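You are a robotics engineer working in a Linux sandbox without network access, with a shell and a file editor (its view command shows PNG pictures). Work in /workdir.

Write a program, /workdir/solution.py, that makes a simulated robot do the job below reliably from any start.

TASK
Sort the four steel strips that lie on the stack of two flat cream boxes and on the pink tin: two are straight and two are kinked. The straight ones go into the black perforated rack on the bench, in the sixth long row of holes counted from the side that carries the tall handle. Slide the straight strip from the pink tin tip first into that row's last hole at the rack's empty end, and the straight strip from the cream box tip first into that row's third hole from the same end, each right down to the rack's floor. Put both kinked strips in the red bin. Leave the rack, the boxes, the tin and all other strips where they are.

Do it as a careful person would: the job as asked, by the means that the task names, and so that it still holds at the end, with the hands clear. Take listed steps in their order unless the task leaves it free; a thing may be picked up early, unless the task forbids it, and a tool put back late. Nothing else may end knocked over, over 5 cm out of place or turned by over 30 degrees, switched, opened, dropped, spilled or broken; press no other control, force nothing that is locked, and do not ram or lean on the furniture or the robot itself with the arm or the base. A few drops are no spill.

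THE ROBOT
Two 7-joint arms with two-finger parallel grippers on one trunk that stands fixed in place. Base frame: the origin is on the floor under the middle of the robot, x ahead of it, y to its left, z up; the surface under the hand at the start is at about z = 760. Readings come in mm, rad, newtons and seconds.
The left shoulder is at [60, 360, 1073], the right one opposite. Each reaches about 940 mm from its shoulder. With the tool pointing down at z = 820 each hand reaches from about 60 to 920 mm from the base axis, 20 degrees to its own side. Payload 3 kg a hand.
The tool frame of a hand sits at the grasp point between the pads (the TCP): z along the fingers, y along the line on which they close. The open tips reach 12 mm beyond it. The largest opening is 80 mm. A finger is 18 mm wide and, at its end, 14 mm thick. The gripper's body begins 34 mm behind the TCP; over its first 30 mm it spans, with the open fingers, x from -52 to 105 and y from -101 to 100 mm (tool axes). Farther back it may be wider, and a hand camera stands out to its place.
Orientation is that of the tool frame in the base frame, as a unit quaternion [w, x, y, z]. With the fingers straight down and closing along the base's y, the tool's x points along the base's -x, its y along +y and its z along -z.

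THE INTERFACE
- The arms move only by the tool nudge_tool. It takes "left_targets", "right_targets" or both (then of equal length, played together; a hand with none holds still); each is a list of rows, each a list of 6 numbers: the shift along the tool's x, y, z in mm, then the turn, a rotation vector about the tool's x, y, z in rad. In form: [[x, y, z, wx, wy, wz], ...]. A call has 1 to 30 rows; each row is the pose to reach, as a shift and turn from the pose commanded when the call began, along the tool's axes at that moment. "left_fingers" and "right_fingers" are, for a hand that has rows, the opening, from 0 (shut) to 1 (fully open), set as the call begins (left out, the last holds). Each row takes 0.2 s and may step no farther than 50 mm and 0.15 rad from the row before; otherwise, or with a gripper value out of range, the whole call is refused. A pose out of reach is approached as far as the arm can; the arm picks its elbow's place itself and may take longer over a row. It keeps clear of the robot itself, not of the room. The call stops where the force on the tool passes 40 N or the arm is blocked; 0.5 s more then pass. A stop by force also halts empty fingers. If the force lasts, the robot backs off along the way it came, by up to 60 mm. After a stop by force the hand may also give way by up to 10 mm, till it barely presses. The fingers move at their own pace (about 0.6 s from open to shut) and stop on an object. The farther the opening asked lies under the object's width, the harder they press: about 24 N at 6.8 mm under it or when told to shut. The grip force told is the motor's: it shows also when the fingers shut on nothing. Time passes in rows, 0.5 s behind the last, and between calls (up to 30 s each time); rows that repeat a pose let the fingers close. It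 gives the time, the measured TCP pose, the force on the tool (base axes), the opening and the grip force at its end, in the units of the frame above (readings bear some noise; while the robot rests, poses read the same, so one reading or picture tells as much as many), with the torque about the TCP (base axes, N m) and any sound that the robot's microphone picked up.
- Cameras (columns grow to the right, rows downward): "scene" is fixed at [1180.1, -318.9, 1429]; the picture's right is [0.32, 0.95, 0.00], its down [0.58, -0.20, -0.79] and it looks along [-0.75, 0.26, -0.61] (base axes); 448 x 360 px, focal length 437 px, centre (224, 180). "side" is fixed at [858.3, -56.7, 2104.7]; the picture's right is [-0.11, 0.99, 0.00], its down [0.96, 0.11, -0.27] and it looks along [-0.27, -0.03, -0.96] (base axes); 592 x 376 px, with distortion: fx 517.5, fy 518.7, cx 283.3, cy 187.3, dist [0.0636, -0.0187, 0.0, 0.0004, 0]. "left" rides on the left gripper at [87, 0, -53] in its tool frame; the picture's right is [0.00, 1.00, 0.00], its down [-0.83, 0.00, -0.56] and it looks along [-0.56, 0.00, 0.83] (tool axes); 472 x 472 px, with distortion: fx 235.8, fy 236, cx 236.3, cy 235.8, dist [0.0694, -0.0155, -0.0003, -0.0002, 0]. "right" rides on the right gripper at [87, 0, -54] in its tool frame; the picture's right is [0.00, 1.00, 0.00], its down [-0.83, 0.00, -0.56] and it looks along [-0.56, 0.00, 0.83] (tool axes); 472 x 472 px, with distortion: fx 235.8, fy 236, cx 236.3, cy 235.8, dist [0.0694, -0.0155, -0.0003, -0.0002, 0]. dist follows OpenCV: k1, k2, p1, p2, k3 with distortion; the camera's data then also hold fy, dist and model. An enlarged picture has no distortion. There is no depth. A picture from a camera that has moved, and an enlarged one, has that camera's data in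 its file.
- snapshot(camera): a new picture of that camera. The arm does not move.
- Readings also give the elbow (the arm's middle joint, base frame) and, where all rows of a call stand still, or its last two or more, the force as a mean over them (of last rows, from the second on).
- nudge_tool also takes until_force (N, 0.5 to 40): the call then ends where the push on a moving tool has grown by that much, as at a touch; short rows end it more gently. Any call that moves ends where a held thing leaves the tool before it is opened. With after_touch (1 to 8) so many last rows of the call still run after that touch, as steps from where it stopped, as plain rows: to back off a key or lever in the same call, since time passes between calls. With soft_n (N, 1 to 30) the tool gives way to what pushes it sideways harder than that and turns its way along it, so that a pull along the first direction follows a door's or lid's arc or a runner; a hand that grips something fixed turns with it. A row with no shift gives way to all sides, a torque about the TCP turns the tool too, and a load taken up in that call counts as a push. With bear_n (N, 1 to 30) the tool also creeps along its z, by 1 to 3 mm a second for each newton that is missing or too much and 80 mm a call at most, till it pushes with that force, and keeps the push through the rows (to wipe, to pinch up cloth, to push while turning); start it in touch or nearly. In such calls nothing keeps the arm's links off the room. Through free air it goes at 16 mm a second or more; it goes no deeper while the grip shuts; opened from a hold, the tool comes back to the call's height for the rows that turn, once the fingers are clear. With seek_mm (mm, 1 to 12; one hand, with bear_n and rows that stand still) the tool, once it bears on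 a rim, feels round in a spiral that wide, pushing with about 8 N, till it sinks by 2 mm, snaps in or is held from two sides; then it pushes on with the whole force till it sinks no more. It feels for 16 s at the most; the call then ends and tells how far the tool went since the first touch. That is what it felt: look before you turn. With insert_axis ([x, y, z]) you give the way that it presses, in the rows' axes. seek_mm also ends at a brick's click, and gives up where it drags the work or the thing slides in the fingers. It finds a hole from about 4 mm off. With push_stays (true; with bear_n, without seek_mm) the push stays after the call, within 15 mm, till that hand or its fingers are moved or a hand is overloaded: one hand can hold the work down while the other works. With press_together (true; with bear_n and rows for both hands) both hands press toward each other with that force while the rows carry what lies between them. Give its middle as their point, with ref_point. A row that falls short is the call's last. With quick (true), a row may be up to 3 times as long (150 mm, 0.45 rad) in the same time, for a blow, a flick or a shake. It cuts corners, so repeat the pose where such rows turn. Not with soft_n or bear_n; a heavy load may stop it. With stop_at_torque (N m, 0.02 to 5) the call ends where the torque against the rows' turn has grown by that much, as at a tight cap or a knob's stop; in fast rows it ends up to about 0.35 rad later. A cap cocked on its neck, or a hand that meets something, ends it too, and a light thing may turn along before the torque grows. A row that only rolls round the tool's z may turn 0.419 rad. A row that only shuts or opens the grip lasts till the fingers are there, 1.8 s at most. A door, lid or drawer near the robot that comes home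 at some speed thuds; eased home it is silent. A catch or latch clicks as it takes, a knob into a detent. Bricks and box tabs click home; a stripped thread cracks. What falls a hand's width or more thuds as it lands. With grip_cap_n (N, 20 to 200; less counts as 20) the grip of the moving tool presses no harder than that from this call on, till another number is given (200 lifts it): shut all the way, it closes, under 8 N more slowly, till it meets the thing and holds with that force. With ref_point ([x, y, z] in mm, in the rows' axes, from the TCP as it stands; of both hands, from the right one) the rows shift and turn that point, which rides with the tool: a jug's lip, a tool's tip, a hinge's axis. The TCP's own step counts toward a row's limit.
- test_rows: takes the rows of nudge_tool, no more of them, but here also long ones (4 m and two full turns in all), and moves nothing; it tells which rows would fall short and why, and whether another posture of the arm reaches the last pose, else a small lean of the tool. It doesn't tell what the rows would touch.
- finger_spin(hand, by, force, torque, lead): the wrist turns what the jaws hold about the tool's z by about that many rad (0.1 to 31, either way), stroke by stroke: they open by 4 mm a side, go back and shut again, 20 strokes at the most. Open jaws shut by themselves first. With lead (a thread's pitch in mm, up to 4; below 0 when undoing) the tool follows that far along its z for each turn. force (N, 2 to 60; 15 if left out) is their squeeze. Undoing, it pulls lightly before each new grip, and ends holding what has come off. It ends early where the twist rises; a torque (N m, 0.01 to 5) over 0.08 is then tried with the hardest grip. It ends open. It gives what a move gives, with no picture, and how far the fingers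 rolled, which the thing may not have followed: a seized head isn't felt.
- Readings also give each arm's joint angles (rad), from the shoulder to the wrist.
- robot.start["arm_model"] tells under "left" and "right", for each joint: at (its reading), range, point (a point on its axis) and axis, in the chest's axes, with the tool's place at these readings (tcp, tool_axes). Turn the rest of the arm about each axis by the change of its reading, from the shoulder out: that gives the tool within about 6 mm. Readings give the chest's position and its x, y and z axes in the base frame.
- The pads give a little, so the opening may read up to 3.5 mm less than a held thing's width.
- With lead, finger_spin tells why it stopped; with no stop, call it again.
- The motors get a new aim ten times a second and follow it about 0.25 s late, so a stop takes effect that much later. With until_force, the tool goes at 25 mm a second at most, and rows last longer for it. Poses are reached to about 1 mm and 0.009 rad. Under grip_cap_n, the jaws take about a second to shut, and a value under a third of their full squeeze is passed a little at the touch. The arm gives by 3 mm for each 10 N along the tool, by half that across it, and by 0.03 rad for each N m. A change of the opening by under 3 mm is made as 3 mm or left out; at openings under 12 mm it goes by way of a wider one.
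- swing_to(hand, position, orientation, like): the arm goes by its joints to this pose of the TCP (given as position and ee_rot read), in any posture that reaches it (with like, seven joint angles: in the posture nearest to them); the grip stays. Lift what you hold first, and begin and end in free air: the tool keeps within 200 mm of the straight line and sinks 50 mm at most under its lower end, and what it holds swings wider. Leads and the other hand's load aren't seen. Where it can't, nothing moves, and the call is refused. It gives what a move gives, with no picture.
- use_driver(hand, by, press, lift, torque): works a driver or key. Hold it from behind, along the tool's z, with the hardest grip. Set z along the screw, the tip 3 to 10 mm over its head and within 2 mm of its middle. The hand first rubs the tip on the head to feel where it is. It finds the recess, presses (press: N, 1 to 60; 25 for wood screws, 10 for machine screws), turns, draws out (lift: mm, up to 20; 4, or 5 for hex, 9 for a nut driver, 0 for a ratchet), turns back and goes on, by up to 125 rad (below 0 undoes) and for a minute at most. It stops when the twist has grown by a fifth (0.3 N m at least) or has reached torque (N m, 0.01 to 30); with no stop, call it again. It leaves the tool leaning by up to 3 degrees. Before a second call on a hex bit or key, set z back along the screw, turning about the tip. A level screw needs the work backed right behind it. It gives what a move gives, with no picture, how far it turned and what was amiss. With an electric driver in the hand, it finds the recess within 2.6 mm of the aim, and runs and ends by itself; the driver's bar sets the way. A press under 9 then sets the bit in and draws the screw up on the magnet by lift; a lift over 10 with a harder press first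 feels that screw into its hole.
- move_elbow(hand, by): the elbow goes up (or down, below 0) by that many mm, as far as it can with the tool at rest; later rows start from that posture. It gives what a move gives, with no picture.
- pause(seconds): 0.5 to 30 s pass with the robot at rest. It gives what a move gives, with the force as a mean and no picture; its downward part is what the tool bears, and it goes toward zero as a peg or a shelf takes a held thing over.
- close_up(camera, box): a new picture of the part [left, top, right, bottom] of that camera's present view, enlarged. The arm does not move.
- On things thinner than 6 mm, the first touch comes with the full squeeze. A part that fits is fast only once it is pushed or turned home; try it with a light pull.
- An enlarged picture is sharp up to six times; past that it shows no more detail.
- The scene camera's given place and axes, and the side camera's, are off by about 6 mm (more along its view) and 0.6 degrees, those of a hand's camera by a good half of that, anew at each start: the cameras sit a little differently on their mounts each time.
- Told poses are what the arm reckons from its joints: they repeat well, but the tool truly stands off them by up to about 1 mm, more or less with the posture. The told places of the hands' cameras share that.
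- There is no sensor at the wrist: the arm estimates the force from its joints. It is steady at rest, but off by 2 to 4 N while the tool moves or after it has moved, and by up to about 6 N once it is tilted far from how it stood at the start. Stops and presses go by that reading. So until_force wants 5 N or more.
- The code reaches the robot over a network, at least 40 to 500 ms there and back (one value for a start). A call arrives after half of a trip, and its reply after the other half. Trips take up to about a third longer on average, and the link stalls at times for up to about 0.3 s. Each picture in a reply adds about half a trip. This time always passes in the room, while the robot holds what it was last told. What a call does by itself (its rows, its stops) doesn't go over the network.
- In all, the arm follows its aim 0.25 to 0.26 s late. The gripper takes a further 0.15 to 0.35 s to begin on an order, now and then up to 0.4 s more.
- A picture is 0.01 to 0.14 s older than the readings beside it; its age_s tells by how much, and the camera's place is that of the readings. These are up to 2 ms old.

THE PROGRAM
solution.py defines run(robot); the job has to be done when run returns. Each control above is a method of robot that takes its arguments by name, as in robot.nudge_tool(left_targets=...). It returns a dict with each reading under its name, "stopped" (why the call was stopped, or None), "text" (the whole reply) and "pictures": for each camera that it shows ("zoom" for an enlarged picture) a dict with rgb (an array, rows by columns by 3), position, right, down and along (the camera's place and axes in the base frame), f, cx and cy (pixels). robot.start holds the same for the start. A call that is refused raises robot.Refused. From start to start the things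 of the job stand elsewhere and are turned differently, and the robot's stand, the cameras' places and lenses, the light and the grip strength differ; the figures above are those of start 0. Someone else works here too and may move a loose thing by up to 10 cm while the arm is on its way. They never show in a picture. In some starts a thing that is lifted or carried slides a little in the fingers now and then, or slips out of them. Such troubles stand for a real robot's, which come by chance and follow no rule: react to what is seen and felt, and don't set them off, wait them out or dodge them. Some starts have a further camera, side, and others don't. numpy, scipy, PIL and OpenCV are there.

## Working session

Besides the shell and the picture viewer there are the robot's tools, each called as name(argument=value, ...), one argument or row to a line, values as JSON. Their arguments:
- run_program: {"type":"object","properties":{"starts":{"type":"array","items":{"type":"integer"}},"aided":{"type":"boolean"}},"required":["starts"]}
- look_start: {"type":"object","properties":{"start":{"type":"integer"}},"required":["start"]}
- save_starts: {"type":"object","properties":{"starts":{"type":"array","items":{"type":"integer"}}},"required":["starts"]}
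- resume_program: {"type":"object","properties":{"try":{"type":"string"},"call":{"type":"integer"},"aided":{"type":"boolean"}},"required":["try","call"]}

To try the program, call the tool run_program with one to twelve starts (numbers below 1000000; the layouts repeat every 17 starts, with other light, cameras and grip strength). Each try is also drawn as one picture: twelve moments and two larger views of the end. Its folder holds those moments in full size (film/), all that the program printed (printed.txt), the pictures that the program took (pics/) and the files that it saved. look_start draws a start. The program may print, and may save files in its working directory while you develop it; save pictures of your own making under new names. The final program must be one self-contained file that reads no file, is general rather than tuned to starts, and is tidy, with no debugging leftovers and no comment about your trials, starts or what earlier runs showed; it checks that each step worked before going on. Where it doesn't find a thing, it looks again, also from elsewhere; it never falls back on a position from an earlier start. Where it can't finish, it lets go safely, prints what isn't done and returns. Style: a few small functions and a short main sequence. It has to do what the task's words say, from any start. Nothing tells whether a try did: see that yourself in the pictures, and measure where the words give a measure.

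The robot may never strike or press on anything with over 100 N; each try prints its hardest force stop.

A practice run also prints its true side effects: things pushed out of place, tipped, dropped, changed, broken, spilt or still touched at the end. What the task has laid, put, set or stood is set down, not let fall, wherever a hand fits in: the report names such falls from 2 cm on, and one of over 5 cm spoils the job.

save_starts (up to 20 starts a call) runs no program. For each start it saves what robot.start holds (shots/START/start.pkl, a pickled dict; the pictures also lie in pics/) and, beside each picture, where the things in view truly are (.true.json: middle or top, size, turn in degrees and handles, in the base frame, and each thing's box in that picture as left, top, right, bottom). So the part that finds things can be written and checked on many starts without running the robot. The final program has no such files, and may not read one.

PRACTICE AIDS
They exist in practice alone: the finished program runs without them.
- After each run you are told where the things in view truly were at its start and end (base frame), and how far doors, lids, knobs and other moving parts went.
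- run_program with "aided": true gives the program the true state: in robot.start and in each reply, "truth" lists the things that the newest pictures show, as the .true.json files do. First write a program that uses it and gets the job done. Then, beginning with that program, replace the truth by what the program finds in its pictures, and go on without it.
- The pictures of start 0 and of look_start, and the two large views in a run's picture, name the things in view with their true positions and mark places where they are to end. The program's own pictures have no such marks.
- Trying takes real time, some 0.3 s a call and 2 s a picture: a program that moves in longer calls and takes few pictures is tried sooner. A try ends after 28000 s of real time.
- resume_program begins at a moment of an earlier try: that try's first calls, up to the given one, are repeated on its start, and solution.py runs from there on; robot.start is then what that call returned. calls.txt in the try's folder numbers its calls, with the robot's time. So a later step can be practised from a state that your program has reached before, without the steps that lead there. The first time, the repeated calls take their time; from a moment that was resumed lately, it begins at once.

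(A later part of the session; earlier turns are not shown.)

run_program(
  starts=[10,2,3,4,6,7,8,9],
  aided=true,
)

```text
start 10: the program ran to its end; ended at 122 s after 87 calls; force stops 0; side effects: none; picture: runs/009_start10/film.png
truly, at the start (base frame, mm): steel strip middle [567.0, 40.0, 877.0], turned 0.0 degrees; rack hole 48 in row 6 top [817.0, 21.0, 790.0], turned -88.0 degrees; steel strip middle [484.0, 295.0, 857.0], turned 0.0 degrees; rack hole 46 in row 6 top [816.0, 47.0, 790.0], turned -88.0 degrees; kinked reject strip middle [484.0, 145.0, 857.0], turned 0.0 degrees; red reject bin middle [578.0, -354.0, 822.0], turned 41.0 degrees; kinked reject strip middle [484.0, 215.0, 857.0], turned 0.0 degrees; flat packing box middle [560.0, 280.0, 832.0], turned -90.0 degrees; lid middle [570.0, 50.0, 867.0], turned -90.0 degrees; flat packing box middle [560.0, 280.0, 784.0], turned -90.0 degrees; perforated coating rack middle [796.0, 334.0, 1189.0], turned -88.0 degrees; tea tin middle [570.0, 50.0, 816.0], turned -90.0 degrees
truly, at the end (base frame, mm): steel strip middle [823.0, 18.0, 841.0], turned 154.0 degrees; rack hole 48 in row 6 top [817.0, 21.0, 790.0], turned -88.0 degrees; steel strip middle [822.0, 50.0, 841.0], turned -150.0 degrees; rack hole 46 in row 6 top [816.0, 47.0, 790.0], turned -88.0 degrees; kinked reject strip middle [582.0, -367.0, 765.0], turned 19.0 degrees; red reject bin middle [578.0, -354.0, 822.0], turned 41.0 degrees; kinked reject strip middle [580.0, -360.0, 765.0], turned 22.0 degrees; steel strip middle [786.0, -154.0, 761.0], turned 57.0 degrees; steel strip middle [809.0, -151.0, 761.0], turned 64.0 degrees; steel strip middle [795.0, -116.0, 761.0], turned 49.0 degrees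; steel strip middle [842.0, -146.0, 761.0], turned 70.0 degrees; lid middle [570.0, 50.0, 867.0], turned -90.0 degrees; steel strip middle [800.0, -88.0, 761.0], turned 36.0 degrees

start 2: the program ran to its end; ended at 127 s after 87 calls; force stops 0; side effects: none; picture: runs/009_start2/film.png
truly, at the start (base frame, mm): steel strip middle [567.0, -10.0, 877.0], turned 0.0 degrees; rack hole 48 in row 6 top [817.0, -29.0, 790.0], turned -88.0 degrees; steel strip middle [484.0, 245.0, 857.0], turned 0.0 degrees; rack hole 46 in row 6 top [816.0, -2.0, 790.0], turned -88.0 degrees; kinked reject strip middle [484.0, 95.0, 857.0], turned 0.0 degrees; red reject bin middle [609.0, -239.0, 822.0], turned 25.0 degrees; kinked reject strip middle [484.0, 165.0, 857.0], turned 0.0 degrees; lid middle [570.0, 0.0, 867.0], turned -90.0 degrees; perforated coating rack middle [796.0, 284.0, 1189.0], turned -88.0 degrees; tea tin middle [570.0, 0.0, 816.0], turned -90.0 degrees; flat packing box middle [560.0, 230.0, 832.0], turned -90.0 degrees; steel strip middle [817.0, 430.0, 841.0], turned 32.0 degrees; flat packing box middle [560.0, 230.0, 784.0], turned -90.0 degrees; steel strip middle [822.0, 441.0, 841.0], turned 92.0 degrees; steel strip middle [834.0, 421.0, 841.0], turned 92.0 degrees; steel strip middle [840.0, 412.0, 841.0], turned 152.0 degrees
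truly, at the end (base frame, mm): steel strip middle [823.0, -31.0, 841.0], turned 155.0 degrees; rack hole 48 in row 6 top [817.0, -29.0, 790.0], turned -88.0 degrees; steel strip middle [822.0, 0.0, 841.0], turned -153.0 degrees; rack hole 46 in row 6 top [816.0, -2.0, 790.0], turned -88.0 degrees; kinked reject strip middle [607.0, -250.0, 765.0], turned 1.0 degrees; red reject bin middle [609.0, -239.0, 822.0], turned 25.0 degrees; kinked reject strip middle [609.0, -243.0, 765.0], turned 3.0 degrees; lid middle [570.0, 0.0, 867.0], turned -90.0 degrees; tea tin middle [570.0, 0.0, 816.0], turned -90.0 degrees; steel strip middle [786.0, -204.0, 761.0], turned 57.0 degrees; steel strip middle [795.0, -166.0, 761.0], turned 49.0 degrees; steel strip middle [809.0, -201.0, 761.0], turned 64.0 degrees; steel strip middle [800.0, -137.0, 761.0], turned 36.0 degrees; steel strip middle [842.0, -196.0, 761.0], turned 70.0 degrees; steel strip middle [896.0, -244.0, 761.0], turned -8.0 degrees; steel strip middle [890.0, -123.0, 761.0], turned 11.0 degrees

start 3: the program ran to its end; ended at 123 s after 87 calls; force stops 0; side effects: none; picture: runs/009_start3/film.png
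truly, at the start (base frame, mm): steel strip middle [517.0, 40.0, 877.0], turned 0.0 degrees; rack hole 48 in row 6 top [767.0, 21.0, 790.0], turned -88.0 degrees; steel strip middle [434.0, 295.0, 857.0], turned 0.0 degrees; rack hole 46 in row 6 top [766.0, 48.0, 790.0], turned -88.0 degrees; kinked reject strip middle [434.0, 145.0, 857.0], turned 0.0 degrees; red reject bin middle [516.0, -327.0, 822.0], turned -102.0 degrees; kinked reject strip middle [434.0, 215.0, 857.0], turned 0.0 degrees; lid middle [520.0, 50.0, 867.0], turned -90.0 degrees; flat packing box middle [510.0, 280.0, 832.0], turned -90.0 degrees; perforated coating rack middle [746.0, 334.0, 1189.0], turned -88.0 degrees; tea tin middle [520.0, 50.0, 816.0], turned -90.0 degrees; flat packing box middle [510.0, 280.0, 784.0], turned -90.0 degrees; steel strip middle [736.0, -154.0, 761.0], turned 57.0 degrees; steel strip middle [767.0, 480.0, 841.0], turned 32.0 degrees; steel strip middle [745.0, -116.0, 761.0], turned 49.0 degrees; steel strip middle [790.0, 462.0, 841.0], turned 152.0 degrees
truly, at the end (base frame, mm): steel strip middle [767.0, 16.0, 841.0], turned 105.0 degrees; rack hole 48 in row 6 top [767.0, 21.0, 790.0], turned -88.0 degrees; steel strip middle [772.0, 51.0, 841.0], turned -149.0 degrees; rack hole 46 in row 6 top [766.0, 48.0, 790.0], turned -88.0 degrees; kinked reject strip middle [516.0, -330.0, 765.0], turned 37.0 degrees; red reject bin middle [516.0, -327.0, 822.0], turned -102.0 degrees; kinked reject strip middle [525.0, -329.0, 765.0], turned 77.0 degrees; steel strip middle [736.0, -154.0, 761.0], turned 57.0 degrees; steel strip middle [759.0, -151.0, 761.0], turned 64.0 degrees; steel strip middle [745.0, -116.0, 761.0], turned 49.0 degrees;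 steel strip middle [792.0, -146.0, 761.0], turned 70.0 degrees; lid middle [520.0, 50.0, 867.0], turned -90.0 degrees; steel strip middle [750.0, -87.0, 761.0], turned 36.0 degrees; steel strip middle [846.0, -194.0, 761.0], turned -8.0 degrees; tea tin middle [520.0, 50.0, 816.0], turned -90.0 degrees

start 4: the program ran to its end; ended at 131 s after 87 calls; force stops 0; side effects: none; picture: runs/009_start4/film.png
truly, at the start (base frame, mm): steel strip middle [517.0, 40.0, 877.0], turned 0.0 degrees; rack hole 48 in row 6 top [767.0, 21.0, 790.0], turned -88.0 degrees; steel strip middle [434.0, 295.0, 857.0], turned 0.0 degrees; rack hole 46 in row 6 top [766.0, 48.0, 790.0], turned -88.0 degrees; kinked reject strip middle [434.0, 145.0, 857.0], turned 0.0 degrees; red reject bin middle [498.0, -329.0, 822.0], turned -20.0 degrees; kinked reject strip middle [434.0, 215.0, 857.0], turned 0.0 degrees; perforated coating rack middle [746.0, 334.0, 1189.0], turned -88.0 degrees; flat packing box middle [510.0, 280.0, 832.0], turned -90.0 degrees; lid middle [520.0, 50.0, 867.0], turned -90.0 degrees; flat packing box middle [510.0, 280.0, 784.0], turned -90.0 degrees; steel strip middle [767.0, 480.0, 841.0], turned 32.0 degrees; tea tin middle [520.0, 50.0, 816.0], turned -90.0 degrees; steel strip middle [772.0, 491.0, 841.0], turned 92.0 degrees; steel strip middle [784.0, 471.0, 841.0], turned 92.0 degrees; steel strip middle [790.0, 462.0, 841.0], turned 152.0 degrees
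truly, at the end (base frame, mm): steel strip middle [765.0, 16.0, 841.0], turned 52.0 degrees; rack hole 48 in row 6 top [767.0, 21.0, 790.0], turned -88.0 degrees; steel strip middle [767.0, 42.0, 841.0], turned 85.0 degrees; rack hole 46 in row 6 top [766.0, 48.0, 790.0], turned -88.0 degrees; kinked reject strip middle [494.0, -334.0, 765.0], turned -33.0 degrees; red reject bin middle [498.0, -329.0, 822.0], turned -20.0 degrees; kinked reject strip middle [496.0, -334.0, 767.0], turned -34.0 degrees; lid middle [520.0, 50.0, 867.0], turned -90.0 degrees; steel strip middle [736.0, -154.0, 761.0], turned 57.0 degrees; steel strip middle [759.0, -151.0, 761.0], turned 64.0 degrees; tea tin middle [520.0, 50.0, 816.0], turned -90.0 degrees; steel strip middle [745.0, -116.0, 761.0], turned 49.0 degrees; steel strip middle [750.0, -87.0, 761.0], turned 36.0 degrees; steel strip middle [792.0, -146.0, 761.0], turned 70.0 degrees

start 6: the program ran to its end; ended at 130 s after 87 calls; force stops 0; side effects: none; picture: runs/009_start6/film.png
truly, at the start (base frame, mm): steel strip middle [567.0, -10.0, 877.0], turned 0.0 degrees; rack hole 48 in row 6 top [817.0, -29.0, 790.0], turned -88.0 degrees; steel strip middle [484.0, 245.0, 857.0], turned 0.0 degrees; rack hole 46 in row 6 top [816.0, -3.0, 790.0], turned -88.0 degrees; kinked reject strip middle [484.0, 95.0, 857.0], turned 0.0 degrees; red reject bin middle [535.0, -262.0, 822.0], turned -115.0 degrees; kinked reject strip middle [484.0, 165.0, 857.0], turned 0.0 degrees; flat packing box middle [560.0, 230.0, 832.0], turned -90.0 degrees; lid middle [570.0, 0.0, 867.0], turned -90.0 degrees; perforated coating rack middle [796.0, 284.0, 1189.0], turned -88.0 degrees; flat packing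 box middle [560.0, 230.0, 784.0], turned -90.0 degrees; tea tin middle [570.0, 0.0, 816.0], turned -90.0 degrees
truly, at the end (base frame, mm): steel strip middle [818.0, -33.0, 841.0], turned 157.0 degrees; rack hole 48 in row 6 top [812.0, -30.0, 790.0], turned -88.0 degrees; steel strip middle [807.0, -8.0, 841.0], turned 41.0 degrees; rack hole 46 in row 6 top [812.0, -4.0, 790.0], turned -88.0 degrees; kinked reject strip middle [538.0, -268.0, 765.0], turned 40.0 degrees; red reject bin middle [535.0, -262.0, 822.0], turned -115.0 degrees; kinked reject strip middle [546.0, -271.0, 766.0], turned 67.0 degrees; lid middle [570.0, 0.0, 867.0], turned -90.0 degrees; tea tin middle [570.0, 0.0, 816.0], turned -90.0 degrees; steel strip middle [786.0, -204.0, 761.0], turned 57.0 degrees; steel strip middle [795.0, -166.0, 761.0], turned 49.0 degrees; steel strip middle [809.0, -201.0, 761.0], turned 64.0 degrees; steel strip middle [800.0, -138.0, 761.0], turned 36.0 degrees; steel strip middle [842.0, -196.0, 761.0], turned 70.0 degrees; steel strip middle [896.0, -244.0, 761.0], turned -8.0 degrees

start 7: the program ran to its end; ended at 124 s after 87 calls; force stops 0; side effects: none; picture: runs/009_start7/film.png
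truly, at the start (base frame, mm): steel strip middle [517.0, -60.0, 877.0], turned 0.0 degrees; rack hole 48 in row 6 top [767.0, -79.0, 790.0], turned -88.0 degrees; steel strip middle [434.0, 195.0, 857.0], turned 0.0 degrees; rack hole 46 in row 6 top [766.0, -53.0, 790.0], turned -88.0 degrees; kinked reject strip middle [434.0, 45.0, 857.0], turned 0.0 degrees; red reject bin middle [486.0, -460.0, 822.0], turned 90.0 degrees; kinked reject strip middle [434.0, 115.0, 857.0], turned 0.0 degrees; flat packing box middle [510.0, 180.0, 832.0], turned -90.0 degrees; flat packing box middle [510.0, 180.0, 784.0], turned -90.0 degrees; perforated coating rack middle [746.0, 234.0, 1189.0], turned -88.0 degrees; lid middle [520.0, -50.0, 867.0], turned -90.0 degrees; tea tin middle [520.0, -50.0, 816.0], turned -90.0 degrees; steel strip middle [767.0, 380.0, 841.0], turned 32.0 degrees; steel strip middle [772.0, 391.0, 841.0], turned 92.0 degrees; steel strip middle [785.0, 371.0, 841.0], turned 92.0 degrees; steel strip middle [790.0, 361.0, 841.0], turned 152.0 degrees
truly, at the end (base frame, mm): steel strip middle [764.0, -84.0, 841.0], turned 57.0 degrees; rack hole 48 in row 6 top [767.0, -79.0, 790.0], turned -88.0 degrees; steel strip middle [772.0, -50.0, 841.0], turned -147.0 degrees; rack hole 46 in row 6 top [766.0, -53.0, 790.0], turned -88.0 degrees; kinked reject strip middle [488.0, -463.0, 765.0], turned 66.0 degrees; red reject bin middle [486.0, -460.0, 822.0], turned 90.0 degrees; kinked reject strip middle [497.0, -464.0, 766.0], turned 88.0 degrees; steel strip middle [736.0, -254.0, 761.0], turned 57.0 degrees; steel strip middle [759.0, -251.0, 761.0], turned 64.0 degrees; steel strip middle [745.0, -216.0, 761.0], turned 49.0 degrees

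start 8: the program crashed; ended at 58 s after 49 calls; force stops 0; side effects: stray is still touched; picture: runs/009_start8/film.png
truly, at the start (base frame, mm): steel strip middle [567.0, -60.0, 877.0], turned 0.0 degrees; rack hole 48 in row 6 top [817.0, -79.0, 790.0], turned -88.0 degrees; steel strip middle [484.0, 195.0, 857.0], turned 0.0 degrees; rack hole 46 in row 6 top [816.0, -53.0, 790.0], turned -88.0 degrees; kinked reject strip middle [484.0, 45.0, 857.0], turned 0.0 degrees; red reject bin middle [623.0, -299.0, 822.0], turned 101.0 degrees; kinked reject strip middle [484.0, 115.0, 857.0], turned 0.0 degrees; flat packing box middle [560.0, 180.0, 832.0], turned -90.0 degrees; flat packing box middle [560.0, 180.0, 784.0], turned -90.0 degrees; lid middle [570.0, -50.0, 867.0], turned -90.0 degrees; perforated coating rack middle [796.0, 234.0, 1189.0], turned -88.0 degrees; tea tin middle [570.0, -50.0, 816.0], turned -90.0 degrees
truly, at the end (base frame, mm): steel strip middle [823.0, -76.0, 841.0], turned -154.0 degrees; rack hole 48 in row 6 top [817.0, -79.0, 790.0], turned -88.0 degrees; steel strip middle [817.0, -49.0, 882.0], turned 114.0 degrees; rack hole 46 in row 6 top [816.0, -53.0, 790.0], turned -88.0 degrees; kinked reject strip middle [484.0, 45.0, 857.0], turned 0.0 degrees; red reject bin middle [623.0, -299.0, 822.0], turned 101.0 degrees; kinked reject strip middle [484.0, 115.0, 857.0], turned 0.0 degrees; steel strip middle [924.0, -30.0, 765.0], turned -96.0 degrees; steel strip middle [928.0, -23.0, 767.0], turned -99.0 degrees; steel strip middle [933.0, -31.0, 766.0], turned -113.0 degrees; steel strip middle [932.0, -11.0, 764.0], turned -110.0 degrees; steel strip middle [800.0, -188.0, 761.0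], turned 36.0 degrees; steel strip middle [948.0, -62.0, 761.0], turned -131.0 degrees; steel strip middle [945.0, -3.0, 764.0], turned -115.0 degrees; steel strip middle [890.0, -174.0, 761.0], turned 11.0 degrees; steel strip middle [944.0, 8.0, 763.0], turned -124.0 degrees
Traceback (most recent call last):
  File "solution.py", line 117, in run
    R.move(p-[0,0,54],I,step=1,until_force=6)
    ~~~~~~^^^^^^^^^^^^^^^^^^^^^^^^^^^^^^^^^^^
  File "solution.py", line 30, in move
    s.take(s.r.nudge_tool(**kw)); s.log('move',p,R); return s.rep
           ~~~~~~~~~~~~~~^^^^^^
Refused: the rows must be a list of 1 to 30 entries

start 9: the program ran to its end; ended at 120 s after 87 calls; force stops 0; side effects: none; picture: runs/009_start9/film.png
truly, at the start (base frame, mm): steel strip middle [517.0, -10.0, 877.0], turned 0.0 degrees; rack hole 48 in row 6 top [767.0, -29.0, 790.0], turned -88.0 degrees; steel strip middle [434.0, 245.0, 857.0], turned 0.0 degrees; rack hole 46 in row 6 top [766.0, -3.0, 790.0], turned -88.0 degrees; kinked reject strip middle [434.0, 95.0, 857.0], turned 0.0 degrees; red reject bin middle [502.0, -198.0, 822.0], turned -80.0 degrees; kinked reject strip middle [434.0, 165.0, 857.0], turned 0.0 degrees; flat packing box middle [510.0, 230.0, 832.0], turned -90.0 degrees; perforated coating rack middle [746.0, 284.0, 1189.0], turned -88.0 degrees; flat packing box middle [510.0, 230.0, 784.0], turned -90.0 degrees; lid middle [520.0, 0.0, 867.0], turned -90.0 degrees; steel strip middle [767.0, 430.0, 841.0], turned 32.0 degrees; steel strip middle [772.0, 441.0, 841.0], turned 92.0 degrees; steel strip middle [785.0, 421.0, 841.0], turned 92.0 degrees; steel strip middle [790.0, 411.0, 841.0], turned 152.0 degrees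; steel strip middle [772.0, 454.0, 841.0], turned 92.0 degrees
truly, at the end (base frame, mm): steel strip middle [773.0, -31.0, 841.0], turned 152.0 degrees; rack hole 48 in row 6 top [767.0, -29.0, 790.0], turned -88.0 degrees; steel strip middle [765.0, -8.0, 841.0], turned 67.0 degrees; rack hole 46 in row 6 top [766.0, -3.0, 790.0], turned -88.0 degrees; kinked reject strip middle [503.0, -195.0, 765.0], turned 90.0 degrees; red reject bin middle [502.0, -197.0, 822.0], turned -80.0 degrees; kinked reject strip middle [513.0, -200.0, 766.0], turned 88.0 degrees; lid middle [520.0, 0.0, 867.0], turned -90.0 degrees; tea tin middle [520.0, 0.0, 816.0], turned -90.0 degrees; steel strip middle [736.0, -204.0, 761.0], turned 57.0 degrees; steel strip middle [745.0, -166.0, 761.0], turned 49.0 degrees; steel strip middle [759.0, -201.0, 761.0], turned 64.0 degrees; steel strip middle [750.0, -138.0, 761.0], turned 36.0 degrees; steel strip middle [792.0, -196.0, 761.0], turned 70.0 degrees; steel strip middle [846.0, -244.0, 761.0], turned -8.0 degrees; steel strip middle [840.0, -124.0, 761.0], turned 11.0 degrees
```

```bash
cd /workdir && ls && cat base.py post.py collect1.py && ls runs
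```

```text
aided1.py
base.py
collect1.py
kin.py
mont.py
pics
post.py
runs
shots
showd.py
solution.py
start0
sumlog.py
t1.py
t2.py
t3.py
tab.py
v
import numpy as np, cv2, pickle
from scipy.spatial.transform import Rotation as Rot
def unit(v):
    v=np.asarray(v,float); return v/np.linalg.norm(v)
def q2R(q): return Rot.from_quat([q[1],q[2],q[3],q[0]]).as_matrix()
def R2q(R):
    x,y,z,w=Rot.from_matrix(R).as_quat(); return [float(w),float(x),float(y),float(z)]
DOWN=np.diag([-1.,1,-1])
def ori(yaw=0,lean=0,flip=False):
    R=Rot.from_euler('ZY',[yaw,-lean],degrees=True).as_matrix()@DOWN
    return R@np.diag([-1.,-1,1]) if flip else R
class Arm:
    def __init__(s,robot,side):
        s.r=robot; s.side=side; s.take(robot.start); s.cp,s.cR=s.p,s.R
    def take(s,rep):
        s.rep=rep; s.p=np.array(rep[s.side+'_position']); s.R=q2R(rep[s.side+'_ee_rot']); return rep
    def swing(s,p,R,like=None):
        kw={} if like is None else dict(like=list(map(float,like)))
        s.take(s.r.swing_to(hand=s.side,position=list(map(float,p)),orientation=R2q(R),**kw)); s.cp,s.cR=s.p,s.R
        s.log('swing',p,R)
    def log(s,w,p,R):
        print(w,s.side,'t',s.rep['time_s'],'err',np.round(s.p-p,1),np.round(Rot.from_matrix(R.T@s.R).as_rotvec(),3),s.rep['stopped'],s.rep[s.side+'_joint angles'],s.rep[s.side+'_contact_force'],s.rep[s.side+'_grip_width'],list(s.rep.get('pictures',{})))
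    def move(s,p,R=None,step=40,turn=0.12,hold=0,fingers=None,**kw):
        R=s.R if R is None else R
        d=s.R.T@(np.array(p)-s.p); w=Rot.from_matrix(s.R.T@R).as_rotvec()
        n=int(max(1,np.ceil(np.linalg.norm(d)/step),np.ceil(np.linalg.norm(w)/turn)))
        rows=[list(map(float,np.r_[d,w]*min(1,(i+1)/n))) for i in range(n+hold)]
        kw[s.side+'_targets']=rows
        if fingers is not None: kw[s.side+'_fingers']=fingers
        s.take(s.r.nudge_tool(**kw)); s.log('move',p,R); return s.rep
def proj(c,P):
    d=np.atleast_2d(P)-c['position']; z=d@c['along']; x=d@c['right']/z; y=d@c['down']/z
    k=c.get('dist')
    if k is not None:
        r=x*x+y*y; g=1+k[0]*r+k[1]*r*r+k[4]*r**3
        x,y=x*g+2*k[2]*x*y+k[3]*(r+2*x*x),y*g+k[2]*(r+2*y*y)+2*k[3]*x*y
    return np.c_[c['cx']+c['f']*x,c['cy']+c.get('fy',c['f'])*y]
def zoom(robot,cam,pic,P,half):
    u,v=proj(pic,P)[0]
    return robot.close_up(camera=cam,box=[float(u-half),float(v-half),float(u+half),float(v+half)])
def ray(c,uv):
    uv=np.atleast_2d(uv).astype(float)
    K=np.array([[c['f'],0,c['cx']],[0,c.get('fy',c['f']),c['cy']],[0,0,1]])
    n=cv2.undistortPoints(uv[:,None],K,np.array(c.get('dist',np.zeros(5))))[:,0]
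    return n[:,:1]*c['right']+n[:,1:]*c['down']+c['along']
def onz(c,uv,z):
    d=ray(c,uv); return c['position']+d*((z-c['position'][2])/d[:,2:])
def load(f):
    import json
    c=json.load(open(f+'.json')); c={k:(np.array(v) if isinstance(v,list) else v) for k,v in c.items()}
    c['rgb']=cv2.imread(f+'.png')[:,:,::-1].copy(); return c
from scipy.optimize import least_squares
def posture(start,side,p,R):
    m={k:np.array(v) for k,v in start['arm_model'][side].items()}
    p=np.array(p)-start['chest position']
    def miss(q):
        t,Q=m['tcp'],m['tool_axes'].T
        for turn,o in zip(Rot.from_rotvec(m['axis']*(q-m['at'])[:,None]).as_matrix()[::-1],m['point'][::-1]):
            t,Q=turn@(t-o)+o,turn@Q
        return np.r_[t-p,200*(Q-R).ravel(),3*q[2],2*((q-mid)/half)**3]
    mid=m['range'].mean(1); half=np.ptp(m['range'],axis=1)/2
    out=p-m['point'][0]; b=np.arctan2(out[1],out[0])*m['axis'][0,2]
    fits=[least_squares(miss,[b,.4,0,2,w,.8,-.8],bounds=m['range'].T,max_nfev=40) for w in (-1.8,0,1.8)]
    f=min(fits,key=lambda f:f.cost)
    return f.x,f.cost
import numpy as np, cv2, pickle
from scipy.spatial.transform import Rotation as Rot
def unit(v):
    v=np.asarray(v,float); return v/np.linalg.norm(v)
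def q2R(q): return Rot.from_quat([q[1],q[2],q[3],q[0]]).as_matrix()
def R2q(R):
    x,y,z,w=Rot.from_matrix(R).as_quat(); return [float(w),float(x),float(y),float(z)]
DOWN=np.diag([-1.,1,-1])
def ori(yaw=0,lean=0,flip=False):
    R=Rot.from_euler('ZY',[yaw,-lean],degrees=True).as_matrix()@DOWN
    return R@np.diag([-1.,-1,1]) if flip else R
class Arm:
    def __init__(s,robot,side):
        s.r=robot; s.side=side; s.take(robot.start); s.cp,s.cR=s.p,s.R
    def take(s,rep):
        s.rep=rep; s.p=np.array(rep[s.side+'_position']); s.R=q2R(rep[s.side+'_ee_rot']); return rep
    def swing(s,p,R,like=None):
        kw={} if like is None else dict(like=list(map(float,like)))
        s.take(s.r.swing_to(hand=s.side,position=list(map(float,p)),orientation=R2q(R),**kw)); s.cp,s.cR=s.p,s.R
        s.log('swing',p,R)
    def log(s,w,p,R):
        print(w,s.side,'t',s.rep['time_s'],'err',np.round(s.p-p,1),np.round(Rot.from_matrix(R.T@s.R).as_rotvec(),3),s.rep['stopped'],s.rep[s.side+'_joint angles'],s.rep[s.side+'_contact_force'],s.rep[s.side+'_grip_width'],list(s.rep.get('pictures',{})))
    def move(s,p,R=None,step=40,turn=0.12,hold=0,fingers=None,**kw):
        R=s.R if R is None else R
        d=s.R.T@(np.array(p)-s.p); w=Rot.from_matrix(s.R.T@R).as_rotvec()
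        n=int(max(1,np.ceil(np.linalg.norm(d)/step),np.ceil(np.linalg.norm(w)/turn)))
        rows=[list(map(float,np.r_[d,w]*min(1,(i+1)/n))) for i in range(n+hold)]
        kw[s.side+'_targets']=rows
        if fingers is not None: kw[s.side+'_fingers']=fingers
        s.take(s.r.nudge_tool(**kw)); s.log('move',p,R); return s.rep
def proj(c,P):
    d=np.atleast_2d(P)-c['position']; z=d@c['along']; x=d@c['right']/z; y=d@c['down']/z
    k=c.get('dist')
    if k is not None:
        r=x*x+y*y; g=1+k[0]*r+k[1]*r*r+k[4]*r**3
        x,y=x*g+2*k[2]*x*y+k[3]*(r+2*x*x),y*g+k[2]*(r+2*y*y)+2*k[3]*x*y
    return np.c_[c['cx']+c['f']*x,c['cy']+c.get('fy',c['f'])*y]
def zoom(robot,cam,pic,P,half):
    u,v=proj(pic,P)[0]
    return robot.close_up(camera=cam,box=[float(u-half),float(v-half),float(u+half),float(v+half)])
def ray(c,uv):
    uv=np.atleast_2d(uv).astype(float)
    K=np.array([[c['f'],0,c['cx']],[0,c.get('fy',c['f']),c['cy']],[0,0,1]])
    n=cv2.undistortPoints(uv[:,None],K,np.array(c.get('dist',np.zeros(5))))[:,0]
    return n[:,:1]*c['right']+n[:,1:]*c['down']+c['along']
def onz(c,uv,z):
    d=ray(c,uv); return c['position']+d*((z-c['position'][2])/d[:,2:])
def load(f):
    import json
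    c=json.load(open(f+'.json')); c={k:(np.array(v) if isinstance(v,list) else v) for k,v in c.items()}
    c['rgb']=cv2.imread(f+'.png')[:,:,::-1].copy(); return c
from scipy.optimize import least_squares
def posture(start,side,p,R):
    m={k:np.array(v) for k,v in start['arm_model'][side].items()}
    p=np.array(p)-start['chest position']
    def miss(q):
        t,Q=m['tcp'],m['tool_axes'].T
        for turn,o in zip(Rot.from_rotvec(m['axis']*(q-m['at'])[:,None]).as_matrix()[::-1],m['point'][::-1]):
            t,Q=turn@(t-o)+o,turn@Q
        return np.r_[t-p,200*(Q-R).ravel(),3*q[2],2*((q-mid)/half)**3]
    mid=m['range'].mean(1); half=np.ptp(m['range'],axis=1)/2
    out=p-m['point'][0]; b=np.arctan2(out[1],out[0])*m['axis'][0,2]
    fits=[least_squares(miss,[b,.4,0,2,w,.8,-.8],bounds=m['range'].T,max_nfev=40) for w in (-1.8,0,1.8)]
    f=min(fits,key=lambda f:f.cost)
    return f.x,f.cost
_f=open('log.txt','w',buffering=1); _p=print
def print(*a): _p(*a,file=_f)
np.set_printoptions(precision=1,suppress=True,linewidth=200)
def things(rep):
    t=rep.get('truth',[]); return t.get('things',[]) if isinstance(t,dict) else t
def run(robot):
    L,R=Arm(robot,'left'),Arm(robot,'right'); D={}
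    def swing(p,Q): R.swing(p,Q,posture(robot.start,'right',p,Q)[0])
    def snap(tag):
        r=robot.snapshot(camera='right'); D[tag]=dict(r['pictures']['right'],p=R.p,R=R.R,w=R.rep['right_grip_width'],truth=things(r)); return things(r)
    def close(tag,pts,pad=10):
        c0=robot.start['pictures']['right']; R0=q2R(robot.start['right_ee_rot']); T=R.R@R0.T
        c=dict(c0,position=R.p+T@(c0['position']-robot.start['right_position']),**{k:T@c0[k] for k in('right','down','along')})
        uv=proj(c,np.array(pts,float)); lo,hi=uv.min(0),uv.max(0); h=min(235,max(40,(hi-lo).max()/2+pad)); m=np.clip((lo+hi)/2,h,472-h)
        r=robot.close_up(camera='right',box=list(map(float,np.r_[m-h,m+h])))
        D[tag]=dict(r['pictures']['zoom'],p=R.p,R=R.R,w=R.rep['right_grip_width'],truth=things(r),keys=list(r))
    def near(T,name,p):
        c=[t for t in T if t['name']==name]
        return min(c,key=lambda t:np.linalg.norm(np.array(t['centre'])-p)) if c else None
    def sq(c,a,b): return [c+[i*a,j*b,0] for i in(-1,1) for j in (-1,1)]
    T0=things(robot.start); D['T0']=T0
    L.move([400,560,1200])
    box=np.array(near(T0,'flat packing box',[500,200,900])['centre'])
    holes={n:np.array([t for t in T0 if t['name'].startswith(f'rack hole {n}')][0]['top'])+[0,0,42] for n in (46,48)}
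    swing([430,130,1180],ori(0,-10))
    snap('over'); close('obox',sq(box+[0,0,24],135,170)); close('otin',sq(box+[10,-230,44],75,75))
    a=43; G=ori(0,a,True)
    swing(box+[50,0,80],G); close('fingz',[R.p+R.R@[0,y,0] for y in(-70,70)])
    for c,n,hz in [(box+[7,-240,45],48,3.5),(box+[-76,15,25],46,1)]:
        g=c-[52,0,0]-G@[-5,0,hz]
        swing(g+[20,0,100],G)
        R.move(g+[0,0,28],G,fingers=.5)
        close(f'pre{n}',sq(c,62,10))
        R.move(g,G,step=10,fingers=.25)
        R.move(g,G,fingers=0,hold=7,grip_cap_n=20)
        ends=[R.R.T@(c+[x,0,0]-R.p) for x in(-52,52)]
        R.move(g+[0,0,28],G,step=10)
        close(f'lift{n}',[R.p+R.R@e for e in ends],25)
        R.move(g+[20,0,120],G,step=20)
        h=holes[n]
        swing(holes[48]+[-35,-5,170],ori(28,28))
        close(f'rack{n}',sq(holes[48]+[-10,30,0],100,80))
        I=ori(28,90-a)
        p=h+[0,0,6]-I@ends[1]
        swing(p+[0,0,80],I)
        R.move(p+[0,0,15],I,step=20)
        pass
        R.move(p,I,step=20); R.move(p,I)
        close(f'hov{n}',[R.p+R.R@e for e in ends],25)
        close(f'tip{n}',[R.p+R.R@ends[1]],70)
        R.move(p-[0,0,42],I,step=5,until_force=6)
        R.move(p-[0,0,54],I,step=1,until_force=6)
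        close(f'in{n}',[R.p+R.R@e for e in ends],25)
        R.move(R.p,fingers=.2,hold=3)
        R.move(R.p-I[:,1]*12,step=4)
        R.move(R.p-I[:,2]*60)
        close(f'out{n}',[h,h+[0,0,62]],30)
        R.move(R.p+[0,0,80])
    for i,c in enumerate([box+[-76,-135,25],box+[-76,-65,25]]):
        G=ori(0,-8)
        g=c+[-52,10.5,0]-G@[7,0,8]
        swing(g+[0,0,100],G)
        R.move(g+[0,0,45],G,fingers=1,hold=2)
        close(f'prek{i}',sq(c,62,20))
        R.move(g,G,step=10,fingers=.25)
        R.move(g,G,fingers=0,hold=7)
        R.move(g+[0,0,28],G,step=10)
        pass
        R.move(g+[0,0,160],G,step=20)
        swing([560,-300,1130],ori(0,-28))
        b=near(snap(f'bin{i}'),'red reject bin',c)
        yaw=(b['yaw']-45+90)%180-90+45
        B=ori(yaw,-28); d=Rot.from_euler('z',yaw,degrees=True).apply([1,0,0])
        p=np.array(b['centre'])-d*38; p[2]=805
        swing(p+[0,0,150],B)
        snap(f'above{i}')
        R.move(p+[0,0,30],B,step=15)
        R.move(p,B,step=4,until_force=7)
        R.move(R.p,fingers=.25,hold=3)
        R.move(p+[0,0,180],B,step=20,fingers=1)
        close(f'after{i}',sq(np.array(b['centre'])-[0,0,57],90,90))
    pickle.dump(D,open('data.pkl','wb'))
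002_start0
003_start0
004_start0
005_start0
006_start1
006_start2
006_start3
006_start4
006_start5
006_start6
006_start7
006_start8
007_start101
007_start13
007_start202
007_start303
007_start4
007_start404
007_start6
007_start9
008_start0
008_start2
008_start3
008_start4
008_start6
008_start7
008_start8
008_start9
009_start10
009_start2
009_start3
009_start4
009_start6
009_start7
009_start8
009_start9
```

```bash
cd /workdir && cat showd.py mont.py sumlog.py; cat runs/009_start8/log.txt | cut -c1-220 | head -80; ls runs/009_start6
```

```text
import pickle,sys,cv2
from mont import mont
ims=[]
for r in sys.argv[3].split(','):
    D=pickle.load(open(f'runs/{r}/data.pkl','rb'))
    for k in sys.argv[4:]:
        if k in D:
            i=D[k]['rgb'][:,:,::-1].copy(); cv2.putText(i,k,(5,20),0,.7,(0,255,255),2); ims.append(i)
mont(ims,'v/m.png',int(sys.argv[1]),int(sys.argv[2]))
import cv2,numpy as np,sys
def mont(files,out,cols=3,w=None):
    ims=[cv2.imread(f) if isinstance(f,str) else f for f in files]
    H,W=ims[0].shape[:2]
    if w: H,W=int(H*w/W),w
    ims=[cv2.resize(i if i.ndim==3 else cv2.cvtColor(i,8),(W,H),interpolation=cv2.INTER_AREA) for i in ims]
    while len(ims)%cols: ims.append(np.zeros_like(ims[0]))
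    cv2.imwrite(out,np.vstack([np.hstack(ims[i:i+cols]) for i in range(0,len(ims),cols)]))
if __name__=='__main__':
    mont(sys.argv[3:],'v/m.png',int(sys.argv[1]),int(sys.argv[2]))
import re,sys,glob
for d in sys.argv[1:]:
    f=glob.glob(d+'/**/log.txt',recursive=True) or [d+'/printed.txt']
    out=[];last=None;lastb=None
    for l in open(f[0]):
        if l.startswith('HELD'):
            tag=l.split()[1]
            v=[float(x) for x in re.findall(r'-?\d+\.?\d*',l)]
            if len(v)<12: out.append(tag+':NONE'); continue
            cur=v[:3]+[v[10]]
            if tag=='shut': out.append('| w%.1f f%.0f'%(v[10],v[11]))
            elif tag!='left' and (max(abs(a-b) for a,b in zip(cur,last))>2.2 or abs(cur[3]-last[3])>.8): out.append(f'{tag}:{last}->{cur} tilt{v[7]}')
            last=cur
            if len(v)>12:
                if lastb and lastb!=v[12:]: out.append(f'BIN {tag} {lastb}->{v[12:]}')
                lastb=v[12:]
        if 'Refused' in l or 'REFUSED' in l: out.append(l.strip()[:60])
    print(d[5:],' '.join(out))
move left t 2.4 err [0.1 0.3 0.1] [ 0. -0.  0.] None [-0.119, -0.553, -0.325, 2.25, -0.166, 1.426, -0.368] [-0.7, 0.4, -0.7] 79.9 []
swing right t 4.5 err [-1.   0.5 -0.3] [ 0. -0.  0.] None [0.855, 0.246, 0.031, 1.452, 0.124, 1.553, 0.876] [0.9, 0.1, -0.5] 79.9 []
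swing right t 8.8 err [ 0.2 -0.2 -0.3] [-0. -0. -0.] None [0.805, 0.716, 0.028, 1.56, -1.115, 0.609, -1.454] [-1.4, 1.3, 0.2] 79.9 []
swing right t 11.0 err [ 0.2 -0.3  0. ] [ 0.  0. -0.] None [0.579, 0.049, -0.033, 2.37, -1.452, 0.361, -1.279] [-1.3, 3.0, 0.3] 79.9 []
move right t 12.4 err [-0.6  0.4  0.1] [ 0. -0. -0.] None [0.593, 0.178, -0.019, 2.368, -1.731, 0.379, -0.953] [-2.8, 2.1, 3.2] 39.9 []
move right t 13.7 err [-0.1  0.  -0.1] [-0.  0.  0.] None [0.595, 0.248, -0.012, 2.344, -1.84, 0.401, -0.82] [-2.8, 3.2, 0.6] 20.1 []
move right t 15.9 err [ 0.2 -0.2 -0.3] [-0. -0. -0.] None [0.593, 0.248, -0.014, 2.342, -1.838, 0.394, -0.841] [-0.6, 1.2, 0.4] 3.6 []
move right t 17.1 err [ 0.3 -0.5 -0.1] [-0. -0.  0.] None [0.588, 0.178, -0.016, 2.368, -1.733, 0.38, -0.949] [-0.6, 1.5, 0.2] 3.6 []
move right t 18.8 err [-0.9  0.   0.4] [0. 0. 0.] None [0.564, 0.002, -0.01, 2.382, -1.36, 0.377, -1.372] [-2.2, 1.9, 1.8] 3.6 []
swing right t 22.6 err [-0.3  0.   0. ] [-0. -0. -0.] None [0.344, 0.557, 0.021, 1.628, 0.119, 0.473, -0.223] [-2.5, 3.2, 0.6] 3.6 []
swing right t 24.3 err [-0.1 -0.3 -0. ] [-0. -0. -0.] None [0.417, 0.604, -0.014, 1.632, 0.684, 0.11, -0.735] [-2.3, 2.6, 0.9] 3.6 []
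move right t 25.6 err [ 0.2 -0.2 -0.7] [0. 0. 0.] None [0.319, 0.719, 0.127, 1.616, 0.721, -0.01, -0.829] [-1.4, 2.4, 2.5] 3.6 []
move right t 26.4 err [-0.2  0.8  1.3] [-0. -0. -0.] None [0.286, 0.747, 0.173, 1.609, 0.721, -0.033, -0.86] [-2.3, 3.9, 1.9] 3.6 []
move right t 27.2 err [ 0.1 -0.6 -0.6] [0. 0. 0.] None [0.293, 0.749, 0.164, 1.609, 0.723, -0.037, -0.85] [-1.9, 3.6, 0.9] 3.6 []
move right t 29.8 err [-0.7  0.3 -0. ] [-0. -0. -0.] None [0.22, 0.84, 0.269, 1.583, 0.702, -0.106, -0.908] [-2.0, 1.8, 1.4] 3.6 []
move right t 32.9 err [0.  0.3 5.8] [ 0. -0.  0.] stopped in row 13 (right hand): the force on the tool changed by as much as was asked; the commanded pose now lies on the row's line, as far along as the tool got [0.223,
move right t 34.8 err [0. 0. 0.] [0. 0. 0.] None [0.223, 0.855, 0.265, 1.574, 0.702, -0.115, -0.901] [-3.2, 0.6, 1.5] 16.5 []
move right t 36.1 err [-0.2  0.6 -0.3] [-0.  0. -0.] None [0.195, 0.86, 0.279, 1.567, 0.691, -0.108, -0.913] [-1.0, 2.2, 1.7] 16.5 []
move right t 37.1 err [ 0.2  0.1 -0.9] [0. 0. 0.] None [0.072, 0.689, 0.403, 1.794, 0.709, -0.161, -0.951] [0.3, 1.1, 0.7] 16.5 []
move right t 38.2 err [ 0.8 -1.1 -0.2] [-0.  0.  0.] None [0.244, 0.508, 0.173, 1.817, 0.688, 0.014, -0.808] [-1.4, 3.1, 1.6] 16.5 []
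swing right t 41.4 err [-0.3  0.   0.2] [-0.  0.  0.] None [1.044, 0.421, 0.005, 1.89, -1.093, 0.733, -1.278] [-1.4, 1.4, 1.2] 16.5 []
move right t 42.4 err [-0.2 -0.2  0.7] [-0. -0.  0.] None [1.077, 0.527, -0.01, 1.902, -1.197, 0.689, -1.112] [-1.7, 1.3, 2.5] 40.6 []
move right t 43.7 err [-0.1  0.4 -0.4] [ 0. -0. -0.] None [1.08, 0.586, -0.021, 1.881, -1.236, 0.668, -1.063] [-2.0, 1.8, 1.9] 20.5 []
move right t 45.8 err [ 0.6 -0.3 -0.3] [ 0.  0. -0.] None [1.084, 0.586, -0.024, 1.883, -1.246, 0.668, -1.052] [-0.8, 1.6, 1.8] 3.3 []
move right t 47.2 err [-0.6  0.2  0.2] [ 0.  0. -0.] None [1.075, 0.527, -0.007, 1.902, -1.208, 0.689, -1.105] [-2.6, 1.6, 1.7] 3.3 []
move right t 48.8 err [ 0.6  0.  -0.4] [-0.  0.  0.] None [1.019, 0.391, 0.035, 1.885, -1.068, 0.761, -1.314] [-1.0, 0.2, 3.1] 3.3 []
swing right t 52.5 err [-0.2 -0.3 -0.2] [-0. -0.  0.] None [0.361, 0.557, 0.0, 1.63, 0.134, 0.471, -0.229] [-1.1, 1.1, 2.1] 1.7 []
swing right t 53.9 err [ 0.1 -0.6  0.3] [-0. -0.  0.] None [0.424, 0.635, 0.003, 1.604, 0.525, 0.093, -0.565] [-3.2, 1.0, 1.1] 1.3 []
move right t 55.3 err [-0.6  1.2 -0.8] [-0. -0.  0.] None [0.349, 0.749, 0.115, 1.593, 0.538, -0.021, -0.632] [-2.6, 2.2, 1.9] 1.3 []
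move right t 56.0 err [ 0.1 -0.6  0.7] [ 0.  0. -0.] None [0.351, 0.775, 0.113, 1.588, 0.534, -0.044, -0.632] [-1.2, 1.7, 1.6] 1.3 []
move right t 56.8 err [-0.2 -0.2  0.5] [-0. -0.  0.] None [0.328, 0.777, 0.143, 1.588, 0.532, -0.044, -0.646] [-0.6, 1.5, 1.5] 1.3 []
move right t 58.4 err [ 0.4  0.5 33.2] [-0. -0.  0.] stopped in row 4 (right hand): the force on the tool changed by as much as was asked; the commanded pose now lies on the row's line, as far along as the tool got [0.31
calls.txt
data.pkl
film
film.png
log.txt
pics
printed.txt
solution.py
```

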